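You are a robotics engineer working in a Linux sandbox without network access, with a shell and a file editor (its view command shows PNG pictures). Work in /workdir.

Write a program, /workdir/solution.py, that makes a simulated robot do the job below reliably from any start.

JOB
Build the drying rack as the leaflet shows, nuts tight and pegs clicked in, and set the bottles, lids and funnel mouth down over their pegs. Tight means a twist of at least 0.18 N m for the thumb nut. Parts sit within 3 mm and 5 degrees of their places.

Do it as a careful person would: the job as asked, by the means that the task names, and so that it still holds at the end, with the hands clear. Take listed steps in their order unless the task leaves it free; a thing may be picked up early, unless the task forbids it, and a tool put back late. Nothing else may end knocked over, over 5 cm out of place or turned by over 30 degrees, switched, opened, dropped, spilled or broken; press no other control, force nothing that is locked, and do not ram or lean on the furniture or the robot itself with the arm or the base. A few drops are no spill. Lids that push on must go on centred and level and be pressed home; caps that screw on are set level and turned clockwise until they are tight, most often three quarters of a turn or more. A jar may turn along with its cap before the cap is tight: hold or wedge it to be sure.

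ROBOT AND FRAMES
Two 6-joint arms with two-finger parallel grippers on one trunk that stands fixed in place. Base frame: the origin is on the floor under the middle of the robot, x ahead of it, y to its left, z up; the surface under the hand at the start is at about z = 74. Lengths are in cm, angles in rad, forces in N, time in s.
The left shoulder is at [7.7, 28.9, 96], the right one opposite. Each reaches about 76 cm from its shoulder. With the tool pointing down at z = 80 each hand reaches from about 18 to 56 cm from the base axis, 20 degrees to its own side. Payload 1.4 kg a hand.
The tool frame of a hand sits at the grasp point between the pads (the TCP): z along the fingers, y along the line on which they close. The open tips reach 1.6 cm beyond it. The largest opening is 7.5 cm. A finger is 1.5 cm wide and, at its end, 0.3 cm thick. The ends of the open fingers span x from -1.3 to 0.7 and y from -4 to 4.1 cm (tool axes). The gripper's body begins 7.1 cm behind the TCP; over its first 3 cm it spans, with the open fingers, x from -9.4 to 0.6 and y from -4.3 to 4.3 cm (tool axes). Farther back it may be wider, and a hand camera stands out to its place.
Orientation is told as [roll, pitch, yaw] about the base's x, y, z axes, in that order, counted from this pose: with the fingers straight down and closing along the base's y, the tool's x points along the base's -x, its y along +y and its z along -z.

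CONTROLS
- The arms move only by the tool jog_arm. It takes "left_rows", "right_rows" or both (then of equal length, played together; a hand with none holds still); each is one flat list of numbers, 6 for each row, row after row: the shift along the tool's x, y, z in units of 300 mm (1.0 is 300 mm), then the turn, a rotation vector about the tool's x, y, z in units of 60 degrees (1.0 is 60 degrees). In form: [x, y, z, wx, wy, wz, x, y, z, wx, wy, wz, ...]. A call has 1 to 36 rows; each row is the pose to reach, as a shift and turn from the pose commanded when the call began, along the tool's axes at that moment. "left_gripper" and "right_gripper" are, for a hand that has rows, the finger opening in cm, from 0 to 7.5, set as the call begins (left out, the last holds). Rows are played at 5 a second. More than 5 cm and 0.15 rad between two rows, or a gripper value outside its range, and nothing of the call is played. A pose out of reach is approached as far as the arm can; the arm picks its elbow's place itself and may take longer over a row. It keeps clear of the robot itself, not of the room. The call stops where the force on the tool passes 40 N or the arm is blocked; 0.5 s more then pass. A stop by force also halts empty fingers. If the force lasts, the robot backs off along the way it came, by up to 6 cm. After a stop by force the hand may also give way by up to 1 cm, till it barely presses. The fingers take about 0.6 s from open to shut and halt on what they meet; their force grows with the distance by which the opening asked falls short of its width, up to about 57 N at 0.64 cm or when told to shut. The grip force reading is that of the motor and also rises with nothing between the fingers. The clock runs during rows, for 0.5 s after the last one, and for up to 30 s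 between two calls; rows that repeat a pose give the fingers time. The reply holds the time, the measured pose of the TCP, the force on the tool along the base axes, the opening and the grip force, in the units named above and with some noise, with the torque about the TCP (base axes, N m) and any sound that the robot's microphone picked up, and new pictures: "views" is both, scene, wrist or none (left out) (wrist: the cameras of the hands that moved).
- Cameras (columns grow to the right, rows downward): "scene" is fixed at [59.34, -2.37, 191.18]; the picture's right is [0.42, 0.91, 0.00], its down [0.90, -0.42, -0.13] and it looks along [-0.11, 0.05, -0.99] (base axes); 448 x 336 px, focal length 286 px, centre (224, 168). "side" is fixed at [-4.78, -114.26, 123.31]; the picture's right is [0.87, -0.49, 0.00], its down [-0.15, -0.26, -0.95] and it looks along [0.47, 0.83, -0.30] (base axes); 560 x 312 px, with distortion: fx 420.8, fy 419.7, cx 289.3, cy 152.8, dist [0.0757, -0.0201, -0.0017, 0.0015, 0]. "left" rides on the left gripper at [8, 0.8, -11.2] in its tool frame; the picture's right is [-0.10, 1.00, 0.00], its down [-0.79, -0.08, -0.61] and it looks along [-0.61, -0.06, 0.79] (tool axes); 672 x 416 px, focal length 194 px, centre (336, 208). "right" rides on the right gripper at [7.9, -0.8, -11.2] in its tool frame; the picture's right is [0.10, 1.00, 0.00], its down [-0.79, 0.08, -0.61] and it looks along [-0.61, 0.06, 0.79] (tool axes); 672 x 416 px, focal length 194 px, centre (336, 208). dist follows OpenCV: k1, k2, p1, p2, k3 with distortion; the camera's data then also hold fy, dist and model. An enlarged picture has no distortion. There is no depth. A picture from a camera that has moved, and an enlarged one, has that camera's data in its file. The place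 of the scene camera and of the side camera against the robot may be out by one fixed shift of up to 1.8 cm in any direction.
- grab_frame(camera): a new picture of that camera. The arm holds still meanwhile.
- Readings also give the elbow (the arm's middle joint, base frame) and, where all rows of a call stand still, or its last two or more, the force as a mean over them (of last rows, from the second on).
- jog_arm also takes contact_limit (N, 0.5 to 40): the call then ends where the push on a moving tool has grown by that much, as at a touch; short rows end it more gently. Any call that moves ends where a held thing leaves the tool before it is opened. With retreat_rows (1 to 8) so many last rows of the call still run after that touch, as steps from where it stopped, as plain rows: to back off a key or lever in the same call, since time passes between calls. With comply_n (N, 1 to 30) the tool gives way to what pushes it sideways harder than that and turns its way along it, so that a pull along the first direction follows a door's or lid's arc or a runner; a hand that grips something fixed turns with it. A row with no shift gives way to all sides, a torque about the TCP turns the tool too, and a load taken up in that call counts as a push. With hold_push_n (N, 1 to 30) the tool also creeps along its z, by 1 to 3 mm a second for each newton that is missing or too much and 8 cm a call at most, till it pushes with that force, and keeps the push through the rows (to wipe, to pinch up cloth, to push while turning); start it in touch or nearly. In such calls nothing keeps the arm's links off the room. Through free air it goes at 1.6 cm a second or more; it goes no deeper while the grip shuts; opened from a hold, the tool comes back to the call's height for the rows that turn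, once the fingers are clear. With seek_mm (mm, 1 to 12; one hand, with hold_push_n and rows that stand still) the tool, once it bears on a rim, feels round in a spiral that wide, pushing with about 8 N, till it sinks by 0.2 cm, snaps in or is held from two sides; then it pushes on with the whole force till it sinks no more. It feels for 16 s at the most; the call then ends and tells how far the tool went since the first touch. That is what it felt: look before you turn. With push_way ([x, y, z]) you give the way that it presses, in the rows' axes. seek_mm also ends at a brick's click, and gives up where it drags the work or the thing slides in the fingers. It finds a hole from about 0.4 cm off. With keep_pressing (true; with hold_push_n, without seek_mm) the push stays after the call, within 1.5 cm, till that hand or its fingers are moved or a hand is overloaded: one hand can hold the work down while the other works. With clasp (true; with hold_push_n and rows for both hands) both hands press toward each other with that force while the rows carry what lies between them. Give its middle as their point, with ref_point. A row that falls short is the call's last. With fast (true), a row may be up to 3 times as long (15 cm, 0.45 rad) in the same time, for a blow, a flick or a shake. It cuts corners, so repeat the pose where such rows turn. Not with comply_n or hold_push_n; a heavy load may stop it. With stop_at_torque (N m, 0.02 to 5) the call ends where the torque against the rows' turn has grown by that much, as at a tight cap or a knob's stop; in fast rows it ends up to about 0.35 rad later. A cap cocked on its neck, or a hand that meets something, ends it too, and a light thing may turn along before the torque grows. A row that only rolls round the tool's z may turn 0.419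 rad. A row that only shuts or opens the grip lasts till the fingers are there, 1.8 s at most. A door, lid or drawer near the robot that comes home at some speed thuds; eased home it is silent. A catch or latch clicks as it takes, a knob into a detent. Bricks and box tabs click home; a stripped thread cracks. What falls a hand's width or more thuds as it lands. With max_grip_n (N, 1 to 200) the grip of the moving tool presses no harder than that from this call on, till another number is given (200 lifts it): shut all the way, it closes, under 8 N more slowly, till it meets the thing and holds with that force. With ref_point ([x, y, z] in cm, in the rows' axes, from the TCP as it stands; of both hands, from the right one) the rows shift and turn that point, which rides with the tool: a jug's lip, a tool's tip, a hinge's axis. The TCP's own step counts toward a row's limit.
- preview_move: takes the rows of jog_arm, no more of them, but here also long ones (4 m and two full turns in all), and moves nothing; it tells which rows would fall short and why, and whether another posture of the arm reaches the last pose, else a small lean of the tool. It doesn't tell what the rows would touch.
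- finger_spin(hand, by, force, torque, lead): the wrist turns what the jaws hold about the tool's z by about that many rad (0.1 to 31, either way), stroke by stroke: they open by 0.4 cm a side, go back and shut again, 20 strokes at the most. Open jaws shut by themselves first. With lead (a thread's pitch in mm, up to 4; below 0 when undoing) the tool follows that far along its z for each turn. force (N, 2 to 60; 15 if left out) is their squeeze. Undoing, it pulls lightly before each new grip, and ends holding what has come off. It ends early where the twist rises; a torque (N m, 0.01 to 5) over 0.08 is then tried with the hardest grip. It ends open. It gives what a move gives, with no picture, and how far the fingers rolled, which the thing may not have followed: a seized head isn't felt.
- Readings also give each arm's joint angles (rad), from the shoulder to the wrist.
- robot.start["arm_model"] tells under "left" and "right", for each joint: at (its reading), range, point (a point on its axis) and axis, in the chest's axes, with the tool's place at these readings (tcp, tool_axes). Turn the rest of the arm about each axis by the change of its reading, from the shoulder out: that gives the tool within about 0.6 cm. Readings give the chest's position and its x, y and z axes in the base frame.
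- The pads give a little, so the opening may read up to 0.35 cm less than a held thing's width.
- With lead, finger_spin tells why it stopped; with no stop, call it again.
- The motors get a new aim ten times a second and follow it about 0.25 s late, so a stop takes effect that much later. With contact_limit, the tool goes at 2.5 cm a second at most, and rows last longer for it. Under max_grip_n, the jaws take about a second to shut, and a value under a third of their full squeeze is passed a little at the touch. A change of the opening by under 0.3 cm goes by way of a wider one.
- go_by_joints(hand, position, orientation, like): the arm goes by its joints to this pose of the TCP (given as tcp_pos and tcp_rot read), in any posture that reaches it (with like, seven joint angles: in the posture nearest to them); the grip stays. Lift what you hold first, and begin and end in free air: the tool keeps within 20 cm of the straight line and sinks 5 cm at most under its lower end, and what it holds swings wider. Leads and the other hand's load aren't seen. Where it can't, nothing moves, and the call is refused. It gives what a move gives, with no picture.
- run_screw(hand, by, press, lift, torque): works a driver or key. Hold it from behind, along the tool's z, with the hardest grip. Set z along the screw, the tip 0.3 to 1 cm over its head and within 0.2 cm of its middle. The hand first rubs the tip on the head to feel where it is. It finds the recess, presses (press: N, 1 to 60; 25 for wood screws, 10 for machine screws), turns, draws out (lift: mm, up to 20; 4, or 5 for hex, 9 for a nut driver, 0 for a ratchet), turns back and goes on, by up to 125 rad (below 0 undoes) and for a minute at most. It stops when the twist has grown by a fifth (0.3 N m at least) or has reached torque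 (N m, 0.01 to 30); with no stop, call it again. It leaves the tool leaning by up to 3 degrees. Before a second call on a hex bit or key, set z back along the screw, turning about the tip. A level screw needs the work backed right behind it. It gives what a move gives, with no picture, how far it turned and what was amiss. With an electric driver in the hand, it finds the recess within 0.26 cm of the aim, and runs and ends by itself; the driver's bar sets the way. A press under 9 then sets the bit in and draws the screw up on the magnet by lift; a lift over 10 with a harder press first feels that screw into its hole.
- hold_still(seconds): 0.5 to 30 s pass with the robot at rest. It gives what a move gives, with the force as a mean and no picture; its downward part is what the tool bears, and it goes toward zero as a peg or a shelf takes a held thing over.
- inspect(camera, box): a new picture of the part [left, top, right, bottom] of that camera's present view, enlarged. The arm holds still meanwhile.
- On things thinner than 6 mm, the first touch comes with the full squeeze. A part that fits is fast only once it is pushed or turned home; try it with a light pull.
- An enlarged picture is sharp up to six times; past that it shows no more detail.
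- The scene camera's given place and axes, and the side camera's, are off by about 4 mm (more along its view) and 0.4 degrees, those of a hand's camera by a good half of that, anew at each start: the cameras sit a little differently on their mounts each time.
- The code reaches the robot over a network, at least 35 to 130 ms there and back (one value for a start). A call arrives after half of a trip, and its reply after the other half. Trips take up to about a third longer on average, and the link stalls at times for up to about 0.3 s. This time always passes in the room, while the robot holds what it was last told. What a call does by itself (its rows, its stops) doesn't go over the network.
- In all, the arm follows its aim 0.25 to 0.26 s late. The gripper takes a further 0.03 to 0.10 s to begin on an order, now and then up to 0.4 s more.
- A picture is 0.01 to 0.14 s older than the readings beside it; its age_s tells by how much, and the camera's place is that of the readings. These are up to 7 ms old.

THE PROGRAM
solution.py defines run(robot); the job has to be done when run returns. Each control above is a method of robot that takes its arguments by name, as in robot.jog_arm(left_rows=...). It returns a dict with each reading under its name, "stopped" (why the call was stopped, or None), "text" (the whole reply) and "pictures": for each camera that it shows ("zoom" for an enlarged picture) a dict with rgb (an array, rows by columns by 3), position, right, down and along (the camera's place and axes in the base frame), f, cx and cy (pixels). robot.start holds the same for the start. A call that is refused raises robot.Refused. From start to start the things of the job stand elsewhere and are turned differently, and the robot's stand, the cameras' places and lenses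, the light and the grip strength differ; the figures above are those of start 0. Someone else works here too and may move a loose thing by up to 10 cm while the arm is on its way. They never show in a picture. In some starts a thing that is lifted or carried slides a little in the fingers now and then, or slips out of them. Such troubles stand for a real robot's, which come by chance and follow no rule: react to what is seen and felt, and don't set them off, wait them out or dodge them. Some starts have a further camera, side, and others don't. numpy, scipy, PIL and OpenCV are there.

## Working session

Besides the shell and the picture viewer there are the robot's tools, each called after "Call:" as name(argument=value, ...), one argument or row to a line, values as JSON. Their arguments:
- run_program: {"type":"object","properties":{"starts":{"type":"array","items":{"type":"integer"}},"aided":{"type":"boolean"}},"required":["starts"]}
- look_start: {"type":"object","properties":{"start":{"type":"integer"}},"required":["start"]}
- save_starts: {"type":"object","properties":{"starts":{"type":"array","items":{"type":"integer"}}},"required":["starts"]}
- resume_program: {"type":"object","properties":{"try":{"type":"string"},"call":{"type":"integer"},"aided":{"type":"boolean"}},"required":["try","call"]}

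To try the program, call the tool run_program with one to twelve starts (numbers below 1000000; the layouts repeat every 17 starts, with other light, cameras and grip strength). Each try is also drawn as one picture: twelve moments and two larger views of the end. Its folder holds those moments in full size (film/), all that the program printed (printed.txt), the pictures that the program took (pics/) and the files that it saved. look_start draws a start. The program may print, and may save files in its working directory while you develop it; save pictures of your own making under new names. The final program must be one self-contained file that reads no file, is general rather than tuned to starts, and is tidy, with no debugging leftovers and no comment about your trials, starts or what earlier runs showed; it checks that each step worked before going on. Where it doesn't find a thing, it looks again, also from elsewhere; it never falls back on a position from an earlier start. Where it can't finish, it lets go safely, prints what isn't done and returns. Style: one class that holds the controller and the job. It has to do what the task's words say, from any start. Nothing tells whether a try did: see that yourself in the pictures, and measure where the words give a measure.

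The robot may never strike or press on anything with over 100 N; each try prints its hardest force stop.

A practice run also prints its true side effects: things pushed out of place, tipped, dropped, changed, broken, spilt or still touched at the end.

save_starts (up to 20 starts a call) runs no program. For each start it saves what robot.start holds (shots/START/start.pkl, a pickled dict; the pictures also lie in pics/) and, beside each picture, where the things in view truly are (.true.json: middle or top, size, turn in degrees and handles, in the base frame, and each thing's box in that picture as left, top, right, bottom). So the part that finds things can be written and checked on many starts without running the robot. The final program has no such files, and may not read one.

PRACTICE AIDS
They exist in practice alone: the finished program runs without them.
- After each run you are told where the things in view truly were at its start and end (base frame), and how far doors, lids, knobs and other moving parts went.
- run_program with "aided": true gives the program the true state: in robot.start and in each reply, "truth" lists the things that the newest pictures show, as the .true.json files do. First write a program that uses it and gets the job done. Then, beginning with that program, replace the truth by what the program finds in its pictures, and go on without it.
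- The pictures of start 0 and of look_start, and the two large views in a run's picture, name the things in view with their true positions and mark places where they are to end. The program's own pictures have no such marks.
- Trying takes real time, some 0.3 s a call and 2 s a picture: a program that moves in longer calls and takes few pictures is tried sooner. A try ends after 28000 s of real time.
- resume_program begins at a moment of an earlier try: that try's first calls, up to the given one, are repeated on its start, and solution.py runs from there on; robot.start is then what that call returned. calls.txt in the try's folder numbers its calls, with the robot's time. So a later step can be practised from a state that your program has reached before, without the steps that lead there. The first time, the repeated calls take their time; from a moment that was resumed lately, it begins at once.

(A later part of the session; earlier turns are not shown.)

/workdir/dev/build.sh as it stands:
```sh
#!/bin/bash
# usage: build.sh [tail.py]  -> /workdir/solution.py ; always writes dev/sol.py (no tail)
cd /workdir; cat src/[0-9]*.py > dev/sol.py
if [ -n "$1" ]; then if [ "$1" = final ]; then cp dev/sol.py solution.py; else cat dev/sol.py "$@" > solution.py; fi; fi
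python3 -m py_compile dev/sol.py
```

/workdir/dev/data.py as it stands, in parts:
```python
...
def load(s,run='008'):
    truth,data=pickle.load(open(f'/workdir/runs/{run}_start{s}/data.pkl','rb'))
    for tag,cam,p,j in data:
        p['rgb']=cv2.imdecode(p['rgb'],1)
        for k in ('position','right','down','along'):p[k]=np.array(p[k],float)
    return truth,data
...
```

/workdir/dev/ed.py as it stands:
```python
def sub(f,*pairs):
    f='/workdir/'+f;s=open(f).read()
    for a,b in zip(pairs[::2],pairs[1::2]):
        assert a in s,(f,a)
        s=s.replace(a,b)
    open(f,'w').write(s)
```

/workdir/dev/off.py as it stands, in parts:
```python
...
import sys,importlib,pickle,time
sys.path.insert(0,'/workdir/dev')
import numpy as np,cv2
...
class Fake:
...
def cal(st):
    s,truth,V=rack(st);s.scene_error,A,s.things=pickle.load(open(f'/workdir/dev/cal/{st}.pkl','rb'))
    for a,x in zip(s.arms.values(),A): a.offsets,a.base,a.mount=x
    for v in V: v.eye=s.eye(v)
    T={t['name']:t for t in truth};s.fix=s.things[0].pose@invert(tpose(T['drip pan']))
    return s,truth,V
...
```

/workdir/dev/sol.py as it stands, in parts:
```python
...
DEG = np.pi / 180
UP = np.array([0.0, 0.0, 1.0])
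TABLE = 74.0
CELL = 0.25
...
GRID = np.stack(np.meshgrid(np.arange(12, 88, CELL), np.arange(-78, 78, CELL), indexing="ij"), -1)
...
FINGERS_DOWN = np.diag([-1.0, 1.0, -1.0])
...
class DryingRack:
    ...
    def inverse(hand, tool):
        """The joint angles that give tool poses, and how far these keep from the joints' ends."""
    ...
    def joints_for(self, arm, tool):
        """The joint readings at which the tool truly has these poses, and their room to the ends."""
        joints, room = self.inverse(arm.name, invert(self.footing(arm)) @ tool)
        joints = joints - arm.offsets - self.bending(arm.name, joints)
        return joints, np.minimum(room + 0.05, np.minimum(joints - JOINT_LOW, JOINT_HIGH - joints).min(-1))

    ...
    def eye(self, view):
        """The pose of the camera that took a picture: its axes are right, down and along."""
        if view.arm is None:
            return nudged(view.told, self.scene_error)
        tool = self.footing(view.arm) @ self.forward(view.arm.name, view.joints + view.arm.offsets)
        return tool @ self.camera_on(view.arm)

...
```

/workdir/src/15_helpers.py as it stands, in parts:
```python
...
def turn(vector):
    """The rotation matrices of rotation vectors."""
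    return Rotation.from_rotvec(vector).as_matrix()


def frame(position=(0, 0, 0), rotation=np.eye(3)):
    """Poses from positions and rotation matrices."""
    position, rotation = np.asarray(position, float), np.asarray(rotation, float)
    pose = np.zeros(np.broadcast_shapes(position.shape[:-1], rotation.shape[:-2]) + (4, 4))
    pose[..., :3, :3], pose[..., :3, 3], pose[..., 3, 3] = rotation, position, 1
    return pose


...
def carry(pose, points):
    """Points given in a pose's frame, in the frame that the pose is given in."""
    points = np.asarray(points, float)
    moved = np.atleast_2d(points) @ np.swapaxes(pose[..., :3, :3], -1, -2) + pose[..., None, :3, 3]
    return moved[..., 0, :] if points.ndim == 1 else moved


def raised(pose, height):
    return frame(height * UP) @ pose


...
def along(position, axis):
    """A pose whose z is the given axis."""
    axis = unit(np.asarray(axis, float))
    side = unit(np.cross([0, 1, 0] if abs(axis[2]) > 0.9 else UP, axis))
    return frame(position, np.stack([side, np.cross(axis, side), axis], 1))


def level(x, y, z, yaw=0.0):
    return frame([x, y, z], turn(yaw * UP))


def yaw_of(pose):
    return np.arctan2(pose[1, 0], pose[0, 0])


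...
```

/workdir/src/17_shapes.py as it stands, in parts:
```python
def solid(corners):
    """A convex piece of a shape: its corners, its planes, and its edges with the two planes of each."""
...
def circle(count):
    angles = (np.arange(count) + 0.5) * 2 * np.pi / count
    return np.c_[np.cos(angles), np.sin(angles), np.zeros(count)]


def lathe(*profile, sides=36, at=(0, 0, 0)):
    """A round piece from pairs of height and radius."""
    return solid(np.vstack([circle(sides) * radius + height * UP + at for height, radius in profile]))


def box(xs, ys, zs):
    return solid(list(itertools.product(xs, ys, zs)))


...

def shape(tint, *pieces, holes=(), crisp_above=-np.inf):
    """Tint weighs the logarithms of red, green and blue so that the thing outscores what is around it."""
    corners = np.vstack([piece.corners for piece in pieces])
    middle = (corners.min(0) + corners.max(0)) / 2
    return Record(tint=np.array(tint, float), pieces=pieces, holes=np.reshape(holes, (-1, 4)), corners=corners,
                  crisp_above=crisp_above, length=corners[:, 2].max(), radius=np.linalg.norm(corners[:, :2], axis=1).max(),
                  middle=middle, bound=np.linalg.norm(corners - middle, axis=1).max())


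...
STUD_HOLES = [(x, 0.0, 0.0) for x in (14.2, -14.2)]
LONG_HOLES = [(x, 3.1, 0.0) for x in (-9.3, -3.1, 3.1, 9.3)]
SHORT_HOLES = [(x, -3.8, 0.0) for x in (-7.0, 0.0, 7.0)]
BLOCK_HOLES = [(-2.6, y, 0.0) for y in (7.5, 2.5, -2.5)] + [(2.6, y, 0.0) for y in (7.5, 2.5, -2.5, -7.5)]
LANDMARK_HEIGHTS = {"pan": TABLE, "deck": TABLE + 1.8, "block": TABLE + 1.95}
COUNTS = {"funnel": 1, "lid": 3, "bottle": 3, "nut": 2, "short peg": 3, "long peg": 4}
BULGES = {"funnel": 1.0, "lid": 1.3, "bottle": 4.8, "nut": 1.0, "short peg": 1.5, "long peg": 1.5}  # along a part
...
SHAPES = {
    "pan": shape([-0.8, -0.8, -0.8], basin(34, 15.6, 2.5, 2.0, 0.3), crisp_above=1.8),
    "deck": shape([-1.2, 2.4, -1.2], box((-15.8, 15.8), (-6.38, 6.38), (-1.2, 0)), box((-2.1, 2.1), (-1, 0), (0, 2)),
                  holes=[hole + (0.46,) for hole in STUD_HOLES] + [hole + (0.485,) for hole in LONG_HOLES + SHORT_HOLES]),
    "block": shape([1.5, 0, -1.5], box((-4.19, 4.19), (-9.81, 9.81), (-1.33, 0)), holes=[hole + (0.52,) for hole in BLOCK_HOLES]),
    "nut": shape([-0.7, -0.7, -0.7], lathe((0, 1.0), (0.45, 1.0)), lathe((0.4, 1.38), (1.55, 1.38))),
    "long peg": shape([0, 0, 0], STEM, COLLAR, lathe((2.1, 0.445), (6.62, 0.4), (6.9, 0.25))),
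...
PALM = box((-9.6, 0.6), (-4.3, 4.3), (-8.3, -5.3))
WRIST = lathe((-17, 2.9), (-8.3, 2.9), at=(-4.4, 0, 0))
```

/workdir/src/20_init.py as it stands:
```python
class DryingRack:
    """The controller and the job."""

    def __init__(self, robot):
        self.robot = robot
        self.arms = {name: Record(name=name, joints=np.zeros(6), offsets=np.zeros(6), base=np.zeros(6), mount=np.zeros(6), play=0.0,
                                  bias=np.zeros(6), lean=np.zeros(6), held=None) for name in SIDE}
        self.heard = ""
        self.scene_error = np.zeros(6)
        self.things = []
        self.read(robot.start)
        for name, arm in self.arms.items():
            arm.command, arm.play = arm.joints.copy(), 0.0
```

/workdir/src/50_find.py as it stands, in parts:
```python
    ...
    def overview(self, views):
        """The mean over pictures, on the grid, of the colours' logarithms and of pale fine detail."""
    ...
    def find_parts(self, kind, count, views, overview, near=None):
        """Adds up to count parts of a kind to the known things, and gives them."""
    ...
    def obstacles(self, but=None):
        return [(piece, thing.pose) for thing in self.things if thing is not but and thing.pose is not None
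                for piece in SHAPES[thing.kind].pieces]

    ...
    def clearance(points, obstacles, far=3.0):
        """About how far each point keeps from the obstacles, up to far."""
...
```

View /tmp/a.png

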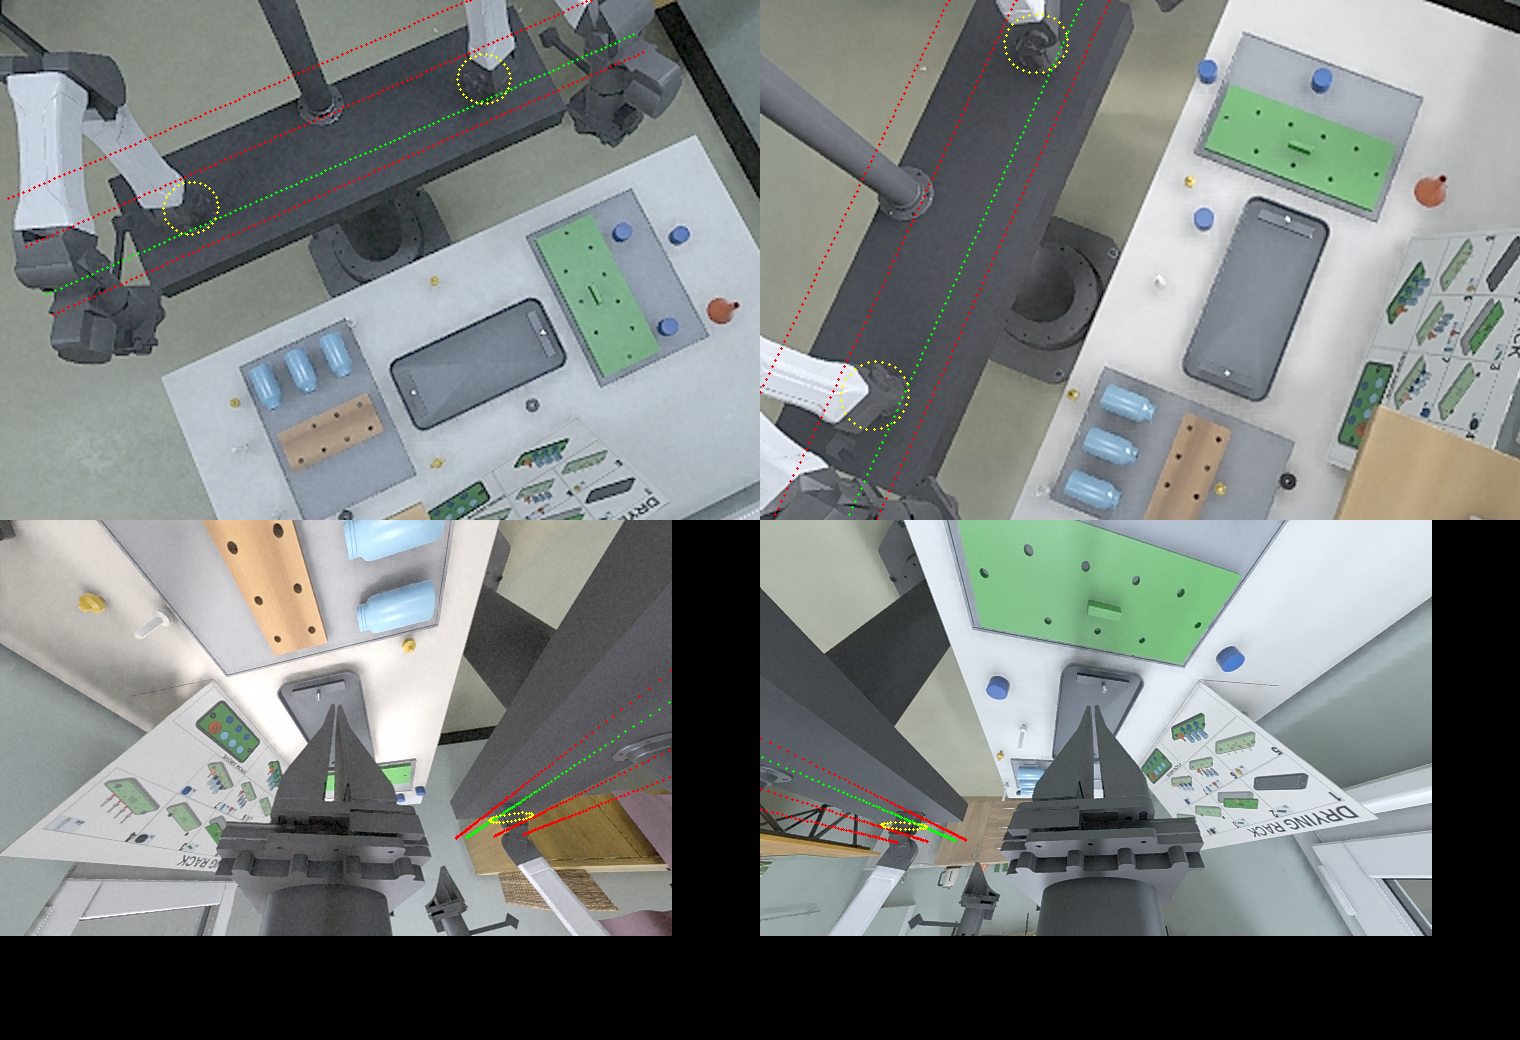

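```bash
cd /workdir; cat > /tmp/e.py <<'E'
from ed import sub
sub('src/17_shapes.py','''    "nut": shape(''','''    "tray": shape([0, 0, 0], box((-17.3, 17.3), (-12.3, 12.3), (0, 0.6)),
                  *[box((-17.3, 17.3), (12.3 * side, 11.9 * side), (0, 0.9)) for side in (1, -1)],
                  *[box((17.3 * side, 16.9 * side), (-12.3, 12.3), (0, 0.9)) for side in (1, -1)]),
    "leaflet": shape([0, 0, 0], solid([(x, y, z) for x, z in ((0, 0), (14.7, 26.6), (16, 0)) for y in (-21.2, 21.2)])),
    "plan": shape([-0.8, -0.8, -0.8], solid([(0.485 * slope + thick, y, 0.875 * slope) for slope in (1.4, 8.3)
                                             for y in (-18, -2.5) for thick in (0, 0.05)])),  # printed on the leaflet
    "stand": shape([0, 0, 0], box((-15, 15.3), (-41.5, 41.5), (80, 89.3)),
                   *[lathe((89, 6), (100, 6), sides=12, at=(6, y, 0)) for y in (-30, 30)]),
    "nut": shape(''',
'''WRIST = lathe((-17, 2.9), (-8.3, 2.9), at=(-4.4, 0, 0))
''','''WRIST = lathe((-19, 3.2), (-8.3, 2.9), sides=12, at=(-4.4, 0, 0))
CAMERA_ARM = box((-1.7, 9.8), (-1.9, 1.9), (-13.3, -10.9))
TIP_POINTS = np.array([(x, y, z) for z, thick, back in ((1.6, 0.3, -0.65), (0.9, 0.4, -1.25), (0, 0.55, -2), (-1, 0.8, -3))
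                       for x in np.linspace(0.6, back, 2 + int(-back * 1.3)) for y in (0, thick)])
ROOT_POINTS = np.array([(x, y, z) for z, thick, back in ((-2.2, 1.2, -4.3), (-3.5, 1.7, -6.2), (-4.6, 2.2, -8.6))
                        for x in np.linspace(0.6, back, 2 + int(-back * 0.6)) for y in (0, thick)])
BODY_POINTS = np.vstack([skin(PALM, 1.9), skin(WRIST, 2.6), skin(CAMERA_ARM, 1.9)])

# Where a part may be pinched: from and to which height, and its radius there.
BANDS = {"deck": [(0.1, 2.0, 0.5)], "nut": [(0.4, 1.55, 1.38)], "long peg": [(2.3, 6.4, 0.43), (1.03, 1.9, 0.95)],
         "short peg": [(2.25, 3.05, 0.42), (1.03, 1.9, 0.95)], "bottle": [(2.2, 8.6, 2.12)], "funnel": [(3.9, 6.5, 0.57)],
         "lid": [(0.0, 2.5, 1.77)]}
''','''def shape(tint''','''def skin(piece, spacing):
    """Points spread over a piece's surface."""
    low, high = piece.corners.min(0), piece.corners.max(0)
    axes = [np.linspace(a, b, 2 + int((b - a) / spacing)) for a, b in zip(low, high)]
    points = np.array(list(itertools.product(*axes)))
    depths = (points @ piece.planes[:, :3].T + piece.planes[:, 3]).max(1)
    return np.vstack([points[(depths > -0.6) & (depths < 0.3)], piece.corners[::1 + len(piece.corners) // 30]])


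def shape(tint''')
sub('src/20_init.py',"        self.things = []\n","        self.things = [Record(kind=\"stand\", pose=np.eye(4))]\n        self.grasp_sets = {}\n")
E
dev/py /tmp/e.py; cat > src/60_plan.py <<'E'
    # ------------------------------------------------------------------ planning

    def relief(self, but=None):
        """The height of everything known on the grid, widened by several margins."""
        heights = np.full(GRID.shape[:2], TABLE, np.float32)
        for piece, pose in self.obstacles(but):
            corners = (carry(pose, piece.corners)[:, :2] - GRID[0, 0]) / CELL
            (a, b), (c, d) = np.maximum(corners.min(0), 0).astype(int), np.maximum(corners.max(0) + 2, 1).astype(int)
            normals = piece.planes[:, :3] @ pose[:3, :3].T
            slants = np.where(np.abs(normals[:, 2]) < 1e-6, 1e-6, normals[:, 2])
            levels = (normals @ pose[:3, 3] - piece.planes[:, 3] + 0.02 - GRID[a:c, b:d] @ normals[:, :2].T) / slants
            top, bottom = np.where(slants > 0, levels, 999).min(-1), np.where(slants < 0, levels, 0).max(-1)
            heights[a:c, b:d] = np.maximum(heights[a:c, b:d], np.where(top > bottom, top - 0.02, 0))
        return {margin: cv2.dilate(heights, cv2.getStructuringElement(cv2.MORPH_ELLIPSE, (2 * round(margin / CELL) + 1,) * 2))
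                for margin in (0, 0.25, 0.5, 1.0, 2.0)}

    @staticmethod
    def headroom(poses, points, relief, margins):
        """How far the points of each pose keep above the relief, for each margin."""
        spots = carry(poses, points)
        rows, columns = (np.clip((spots[..., k] - GRID[0, 0, k]) / CELL + 0.5, 0, GRID.shape[k] - 1).astype(int) for k in (0, 1))
        return [(spots[..., 2] - relief[margin][rows, columns]).min(-1) for margin in margins]

    @staticmethod
    def both_fingers(points, gap):
        return np.vstack([(points + [0, gap / 2, 0]) * [1, side, 1] for side in (1, -1)])

    def grasps(self, kind):
        """The tool's poses in a part's frame from which it can be pinched, their widths and their drawbacks."""
        if kind not in self.grasp_sets:
            tools, widths, costs = [], [], []
            pieces = [(piece, np.eye(4)) for piece in SHAPES[kind].pieces]
            for low, high, radius in BANDS[kind]:
                heights = np.linspace(low + 0.35, high - 0.25, 2 + int((high - low) / 1.3))
                for height, depth, tilt in itertools.product(heights, (0.1, 0.65, 1.05), np.arange(-75, 76, 7.5) * DEG):
                    rotation = turn([0, -tilt, 0]) @ FINGERS_DOWN
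                    tool = frame(height * UP - rotation @ [-0.05, 0, depth] + (TAB if kind == "deck" else 0), rotation)
                    line = (np.linspace(low - height, high - height, 60)[:, None] * rotation[2] + [-0.05, 0, depth])
                    on_pad = (line[:, 0] < 0.6) & (line[:, 2] < 1.6) & (line[:, 2] > -1) & (line[:, 0] > line[:, 2] * 0.5 - 1.4)
                    fingers = carry(tool, self.both_fingers(np.vstack([TIP_POINTS, ROOT_POINTS]), 2 * radius + 0.2))
                    if self.clearance(fingers, pieces).min() > 0 and self.clearance(carry(tool, BODY_POINTS), pieces).min() > 0.8:
                        contact = on_pad.mean() * (high - low)
                        tools.append(tool), widths.append(2 * radius)
                        costs.append(1.5 * max(0, 1.4 - contact) + 0.6 * (tilt - 0.3) ** 2 + 0.3 * depth
                                     + 0.12 * abs(height - BULGES.get(kind, 1.0)))
            self.grasp_sets[kind] = Record(tools=np.array(tools), widths=np.array(widths), costs=np.array(costs))
        return self.grasp_sets[kind]

    def strain(self, arm, tools, widths, relief, play):
        """How awkward and how tight each pose is for the hand, open by play beyond these widths."""
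        costs = np.full(len(tools), np.inf)
        picked = np.flatnonzero((np.abs(tools[:, 2, 1]) < 0.3) & (tools[:, 2, 2] < -0.2))
        picked = picked[self.inverse(arm.name, tools[picked])[1] > -0.12]
        if not len(picked):
            return costs
        joints, room = self.joints_for(arm, tools[picked])
        room = np.minimum(room, self.joints_for(arm, raised(tools[picked], 5))[1] + 0.02)
        costs[picked] = np.where(room > 0.04, 4 * np.maximum(0.25 - room, 0) + 0.15 * joints[:, 5] ** 2 + 0.4 * joints[:, 4] ** 2
                                 + 1.5 * np.abs(tools[picked, 2, 1]), np.inf)
        for width in np.unique(widths):
            picked = np.flatnonzero(np.isfinite(costs) & (widths == width))
            tips = np.vstack([self.both_fingers(TIP_POINTS, width + extra) for extra in (0, play)])
            least, near, far = self.headroom(tools[picked], tips, relief, (0.25, 0.5, 1.0))
            costs[picked] += np.where(least > 0.1, 3 * np.maximum(0.4 - least, 0) + 0.7 * (near < 0.05) + 0.4 * (far < 0.05), np.inf)
            picked = picked[np.isfinite(costs[picked])]
            least, = self.headroom(tools[picked], self.both_fingers(ROOT_POINTS, width + play), relief, (0.5,))
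            near, far = self.headroom(tools[picked], BODY_POINTS, relief, (1.0, 2.0))
            costs[picked] += np.where((least > 0.3) & (near > 0.5), 0.6 * (far < 1.2), np.inf)
        return costs

    def stances(self, arm, kind, pose, relief, play, grasps=None, count=24):
        """For each grasp, the best pose of the tool on a part that lies at pose, and its strain."""
        grasps = grasps or self.grasps(kind)
        if kind != "deck":
            pose = along(pose[:3, 3], pose[:3, 2])
        spins = frame(rotation=turn(np.arange(1 if kind == "deck" else count)[:, None] * 2 * np.pi / count * UP))
        tools = pose @ spins @ grasps.tools[:, None]
        costs = self.strain(arm, tools.reshape(-1, 4, 4), np.repeat(grasps.widths, len(spins)), relief, play).reshape(tools.shape[:2])
        return Record(arm=arm, costs=costs.min(1), tools=tools[np.arange(len(tools)), costs.argmin(1)], play=play, pose=pose)

    def resting_places(self, thing, relief):
        """Free places where a part may be put down on its way."""
        form, places = SHAPES[thing.kind], []
        for x, y in itertools.product((-13, -19, 12), (0, -12, 12, 26, -26)):
            spot = self.pan.pose[:3, 3] + [x, y, 0]
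            floor = -self.headroom(frame(spot * [1, 1, 0]), np.zeros((1, 3)), relief, (0,))[0]
            if "peg" in thing.kind:
                poses = [along(spot * [1, 1, 0] + (floor + form.radius) * UP - BULGES[thing.kind] * axis, axis) for axis in circle(8)]
            else:
                poses = [level(spot[0], spot[1], floor)]
            places += [pose for pose in poses if floor < TABLE + 0.7
                       and self.headroom(pose, form.corners * [1, 1, 1], relief, (2.0,))[0] > -0.05]
        return places

    def plan(self, thing, goal):
        """The next move of a part toward its goal: the stance to take it with, and where to put it."""
        relief, grasps = self.relief(thing), self.grasps(thing.kind)
        starts = [self.stances(arm, thing.kind, thing.pose, relief, play) for arm in self.arms.values() for play in (2.2, 1.0)]
        ends = [self.stances(arm, thing.kind, goal, relief, 1.0) for arm in self.arms.values()]

        def best(firsts, seconds):
            pairs = [(first, first.costs + second.costs + grasps.costs + (first.play < 2) * 1.0)
                     for first in firsts for second in seconds if first.arm is second.arm]
            first, costs = min(pairs, key=lambda pair: pair[1].min())
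            index = costs.argmin()
            return Record(cost=costs[index], arm=first.arm, tool=first.tools[index], width=grasps.widths[index], play=first.play,
                          place=seconds[0].pose, grasp=grasps.tools[index])

        move = best(starts, ends)
        move.direct = True
        if move.cost > 4.5 and thing.kind != "deck":
            for place in self.resting_places(thing, relief):
                stops = [self.stances(arm, thing.kind, place, relief, 2.2) for arm in self.arms.values()]
                detour, onward = best(starts, stops), best(stops, ends)
                detour.cost, detour.direct, detour.onward = detour.cost + onward.cost + 1.0, False, onward
                move = min(move, detour, key=lambda choice: choice.cost)
        return move

E
python3 - <<'E'
import sys;sys.path.insert(0,'/workdir/dev')
from ed import sub
sub('src/17_shapes.py','BLOCK_HOLES =','TAB = np.array([0, -0.5, 0])\nBLOCK_HOLES =')
sub('src/50_find.py','''        return [(piece, thing.pose) for thing in self.things if thing is not but and thing.pose is not None
''','''        return [(piece, thing.pose) for thing in self.things if thing is not but and thing.pose is not None
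''')
E
dev/build.sh; cat > /tmp/t14.py <<'E'
from off import *
for st in map(int,sys.argv[1:]):
    s,truth,V=cal(st);s.log=lambda *w:0
    pan,deck,block=s.things;s.things+=[Record(kind='stand',pose=np.eye(4))]
    s.things+=[Record(kind='tray',pose=frame((carry(t.pose,o))*[1,1,0]+74*UP,t.pose[:3,:3])) for t,o in ((deck,[0,4.8,0]),(block,[-2.7,0,0]))]
    s.things+=[Record(kind='leaflet',pose=level(pan.pose[0,3]+18.5,pan.pose[1,3],74))]
    ov=s.overview([v for v in V if v.tag=='tile'])
    for k,n in COUNTS.items(): s.find_parts(k,n,V,ov)
    pickle.dump(s.things,open(f'/workdir/dev/cal/things{st}.pkl','wb'))
E
(dev/py /tmp/t14.py 0 1 2 3 5 6 &  dev/py /tmp/t14.py 8 10 12 13 15 16; wait)
cat > /tmp/t15.py <<'E'
from off import *
def tl(g): return int(round(np.degrees(np.arctan2(g[0,2],-g[2,2]))))
G={}
for st in map(int,sys.argv[1:]):
    s=DryingRack(Fake(st));s.grasp_sets=G;s.scene_error,A,_=pickle.load(open(f'/workdir/dev/cal/{st}.pkl','rb'))
    for a,x in zip(s.arms.values(),A): a.offsets,a.base,a.mount=x
    s.things=pickle.load(open(f'/workdir/dev/cal/things{st}.pkl','rb'));s.pan,deck=s.things[:2]
    seat=raised(s.pan.pose,2.8)
    if np.sin(yaw_of(seat))>0: seat=seat@level(0,0,0,np.pi)
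    jobs=[('deck',seat)]+[('nut',seat@frame(h)) for h in STUD_HOLES]+[('long peg',seat@frame(h-1.03*UP)) for h in LONG_HOLES]+[('short peg',seat@frame(h-1.03*UP)) for h in SHORT_HOLES]
    jobs+=[('bottle' if i<3 else 'funnel',seat@frame(h)) for i,h in enumerate(LONG_HOLES)]+[('lid',seat@frame(h)) for h in SHORT_HOLES]
    done=[];out=[];t0=time.time()
    for k,goal in jobs:
        C=[t for t in s.things if t.kind==k and not any(t is d for d in done)]
        if not C: out.append(k+' none');continue
        t=min(C,key=lambda t:np.linalg.norm(t.pose[:3,3]-goal[:3,3]));m=s.plan(t,goal)
        d=lambda m:f"{m.arm.name[0]}{tl(m.grasp)}{'c' if m.width==1.9 else ''}"
        out.append(f"{k[:2]}{'~' if t.pose[2,2]<.9 and k!='bottle' else ''}:{d(m)}{'' if m.direct else '>'+d(m.onward)}={m.cost:.1f}");t.pose=goal;done.append(t)
    print(st,s.pan.pose[:2,3].round(),round(time.time()-t0),'s',' '.join(out),flush=True)
print({k:len(v.costs) for k,v in G.items()},len(BODY_POINTS))
E
(dev/py /tmp/t15.py 0 1 2 3 5 6 > /tmp/o1 2>&1 &  dev/py /tmp/t15.py 8 10 12 13 15 16 >/tmp/o2 2>&1; wait); cat /tmp/o1 /tmp/o2
```

```text
0 [54.  7.] 6 s de:l22=0.3 nu:l38=1.7 nu:r53>l45=4.7 lo:l22=0.4 lo:r53=0.9 lo:r38=0.5 long peg none sh:l15=1.4 sh~:l0=inf sh:r15=2.0 bo:l-38=1.6 bo:l-38=2.6 bo:r-45=2.5 fu:l45=0.9 li:l30=0.5 li:l30=0.5 li:l30=0.5
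1 [49. -3.] 9 s de:l30=0.4 nu:r0=1.6 nu:l-75=inf lo:r30=0.4 lo~:l-7=inf lo:r15=0.4 lo:r30=0.4 sh:r15=1.4 sh:l0=inf sh:r15=1.6 bo:r-68=4.1 bo:r-45>r30=2.4 bo:r-38=1.7 fu:l68=3.9 li:l22=0.9 li:l30=0.5 li:l30=0.5
2 [49.  7.] 10 s de:l7=0.3 nu:r38=1.2 nu:r15>l0=3.2 lo:l15=0.4 lo:l15=0.4 lo~:r-75c>l60=8.3 lo:r22=0.4 sh:l15=1.4 sh:l0=inf sh:l0=inf bo:l60=1.4 bo:l60=2.2 bo:r-45>r38=2.3 fu:l45=2.2 li:l30=0.5 li:l30=0.5 li:l30=0.5
3 [54. 12.] 6 s de:l15=0.4 nu:r38=1.2 nu:r45>l45=3.2 lo:l60=2.3 lo:l22=0.4 lo:l22=0.4 lo:r45=0.4 sh:l15=1.4 sh:l0=inf sh:l0=inf bo:l-38=1.6 bo:l-38=2.2 bo:l-38=2.7 fu:l53=2.4 li:l22=0.5 li:l30=0.5 li:l45=0.9
5 [38.  2.] 11 s de:l7=0.2 nu:r22=1.4 nu:r38=1.1 lo:r22=0.4 lo:r15=0.4 lo:r0=0.3 lo:r0=0.4 sh:r15=1.4 sh:r15=1.4 sh:r15=1.4 bo:l-75=inf bo:l-75=inf bottle none fu:l45=1.8 li:l38=0.5 li:l38=0.6 li:l-7=0.9
6 [53.  7.] 6 s de:l15=0.3 nu:r53=1.3 nu:l-75=inf lo:l15=0.4 lo:r53=0.7 lo:r45=0.5 lo:r30=0.6 sh:l15=1.4 sh:l15=2.1 sh:r-15=3.3 bo:l-38=1.5 bo:l60=2.7 bo:r-38>r45=2.1 fu:l53=2.7 li:l30=0.5 li:l30=0.5 li:l30=0.5
{'deck': 52, 'nut': 126, 'long peg': 359, 'short peg': 132, 'bottle': 323, 'funnel': 183, 'lid': 189} 270
8 [53.  2.] 9 s de:l30=0.7 nu:r45=1.2 nu:r45=1.6 lo:l22=0.4 lo:l45=0.5 lo:r45=0.4 lo:r22=0.4 sh:l-15=3.0 sh~:l0=inf sh:l0=inf bo:l-38=2.3 bo:r-38>r45=2.0 bo:r-38=2.1 fu:l53=2.7 li:l30=0.5 li:l30=0.7 li:l30=0.5
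10 [54.  7.] 7 s de:l30=0.4 nu:r45=1.6 nu:r53=2.9 lo:l22=0.4 lo:r45=0.4 lo:r45=0.6 lo:r30=0.6 sh:l15=1.4 sh:r-15=3.1 sh:r15=1.7 bo:l-38=1.5 bo:l-38=2.8 bo:r-38>r38=2.0 fu:l53=2.6 li:l30=0.5 li:l-75=inf li:l38=0.5
12 [43.  2.] 11 s de:l7=0.3 nu:r0=1.1 nu:r45=1.1 lo:l-7=inf lo:r22=0.4 lo:r15=0.4 lo:r30=0.4 sh:l15=1.4 sh:l15=1.4 sh:r15=1.4 bo:l75=2.3 bo:l-75=inf bo:l-75=inf fu:l30=1.8 li:r30=0.6 li:l30=0.6 li:l30=0.5
13 [44. -3.] 14 s de:l15=0.2 nu:r45=1.1 nu:r38=1.3 lo:l0=0.4 lo:r22=0.4 lo:r-15=1.1 lo~:l-7=inf sh:r15=1.5 sh:r-15=1.8 sh:r15=1.4 bo:l-75=inf bo:l-75=inf bo:r-53=4.3 fu:l30=2.0 li:r30=0.5 li:l30=0.6 li:l30=0.5
15 [44.  7.] 9 s de:l7=0.3 nu:r0=1.0 nu:r53=2.0 lo:l0=0.4 lo:r30=0.4 lo:r-15=1.1 lo:r-15=1.0 sh:l-15=5.0 sh:r15=1.4 sh:r15=1.4 bo:l68=1.7 bo:l75=2.6 bo:l-75=inf fu:l60=3.2 li:r38=0.6 li:l30=0.5 li:l30=0.5
16 [44.  7.] 7 s de:l7=0.3 nu:r53=1.2 nu:r45=1.3 lo:l22=0.4 lo:r30=0.4 lo:r22=0.4 lo:r15=0.4 sh:l0=inf sh:l-15=2.0 sh:r15=1.5 bo:l68=1.7 bo:l75=2.6 bo:l-75=inf fu:l38=2.3 li:l-30=1.2 li:l30=0.5 li:l38=0.5
{'deck': 52, 'nut': 126, 'long peg': 359, 'short peg': 132, 'bottle': 323, 'funnel': 183, 'lid': 189} 270
```

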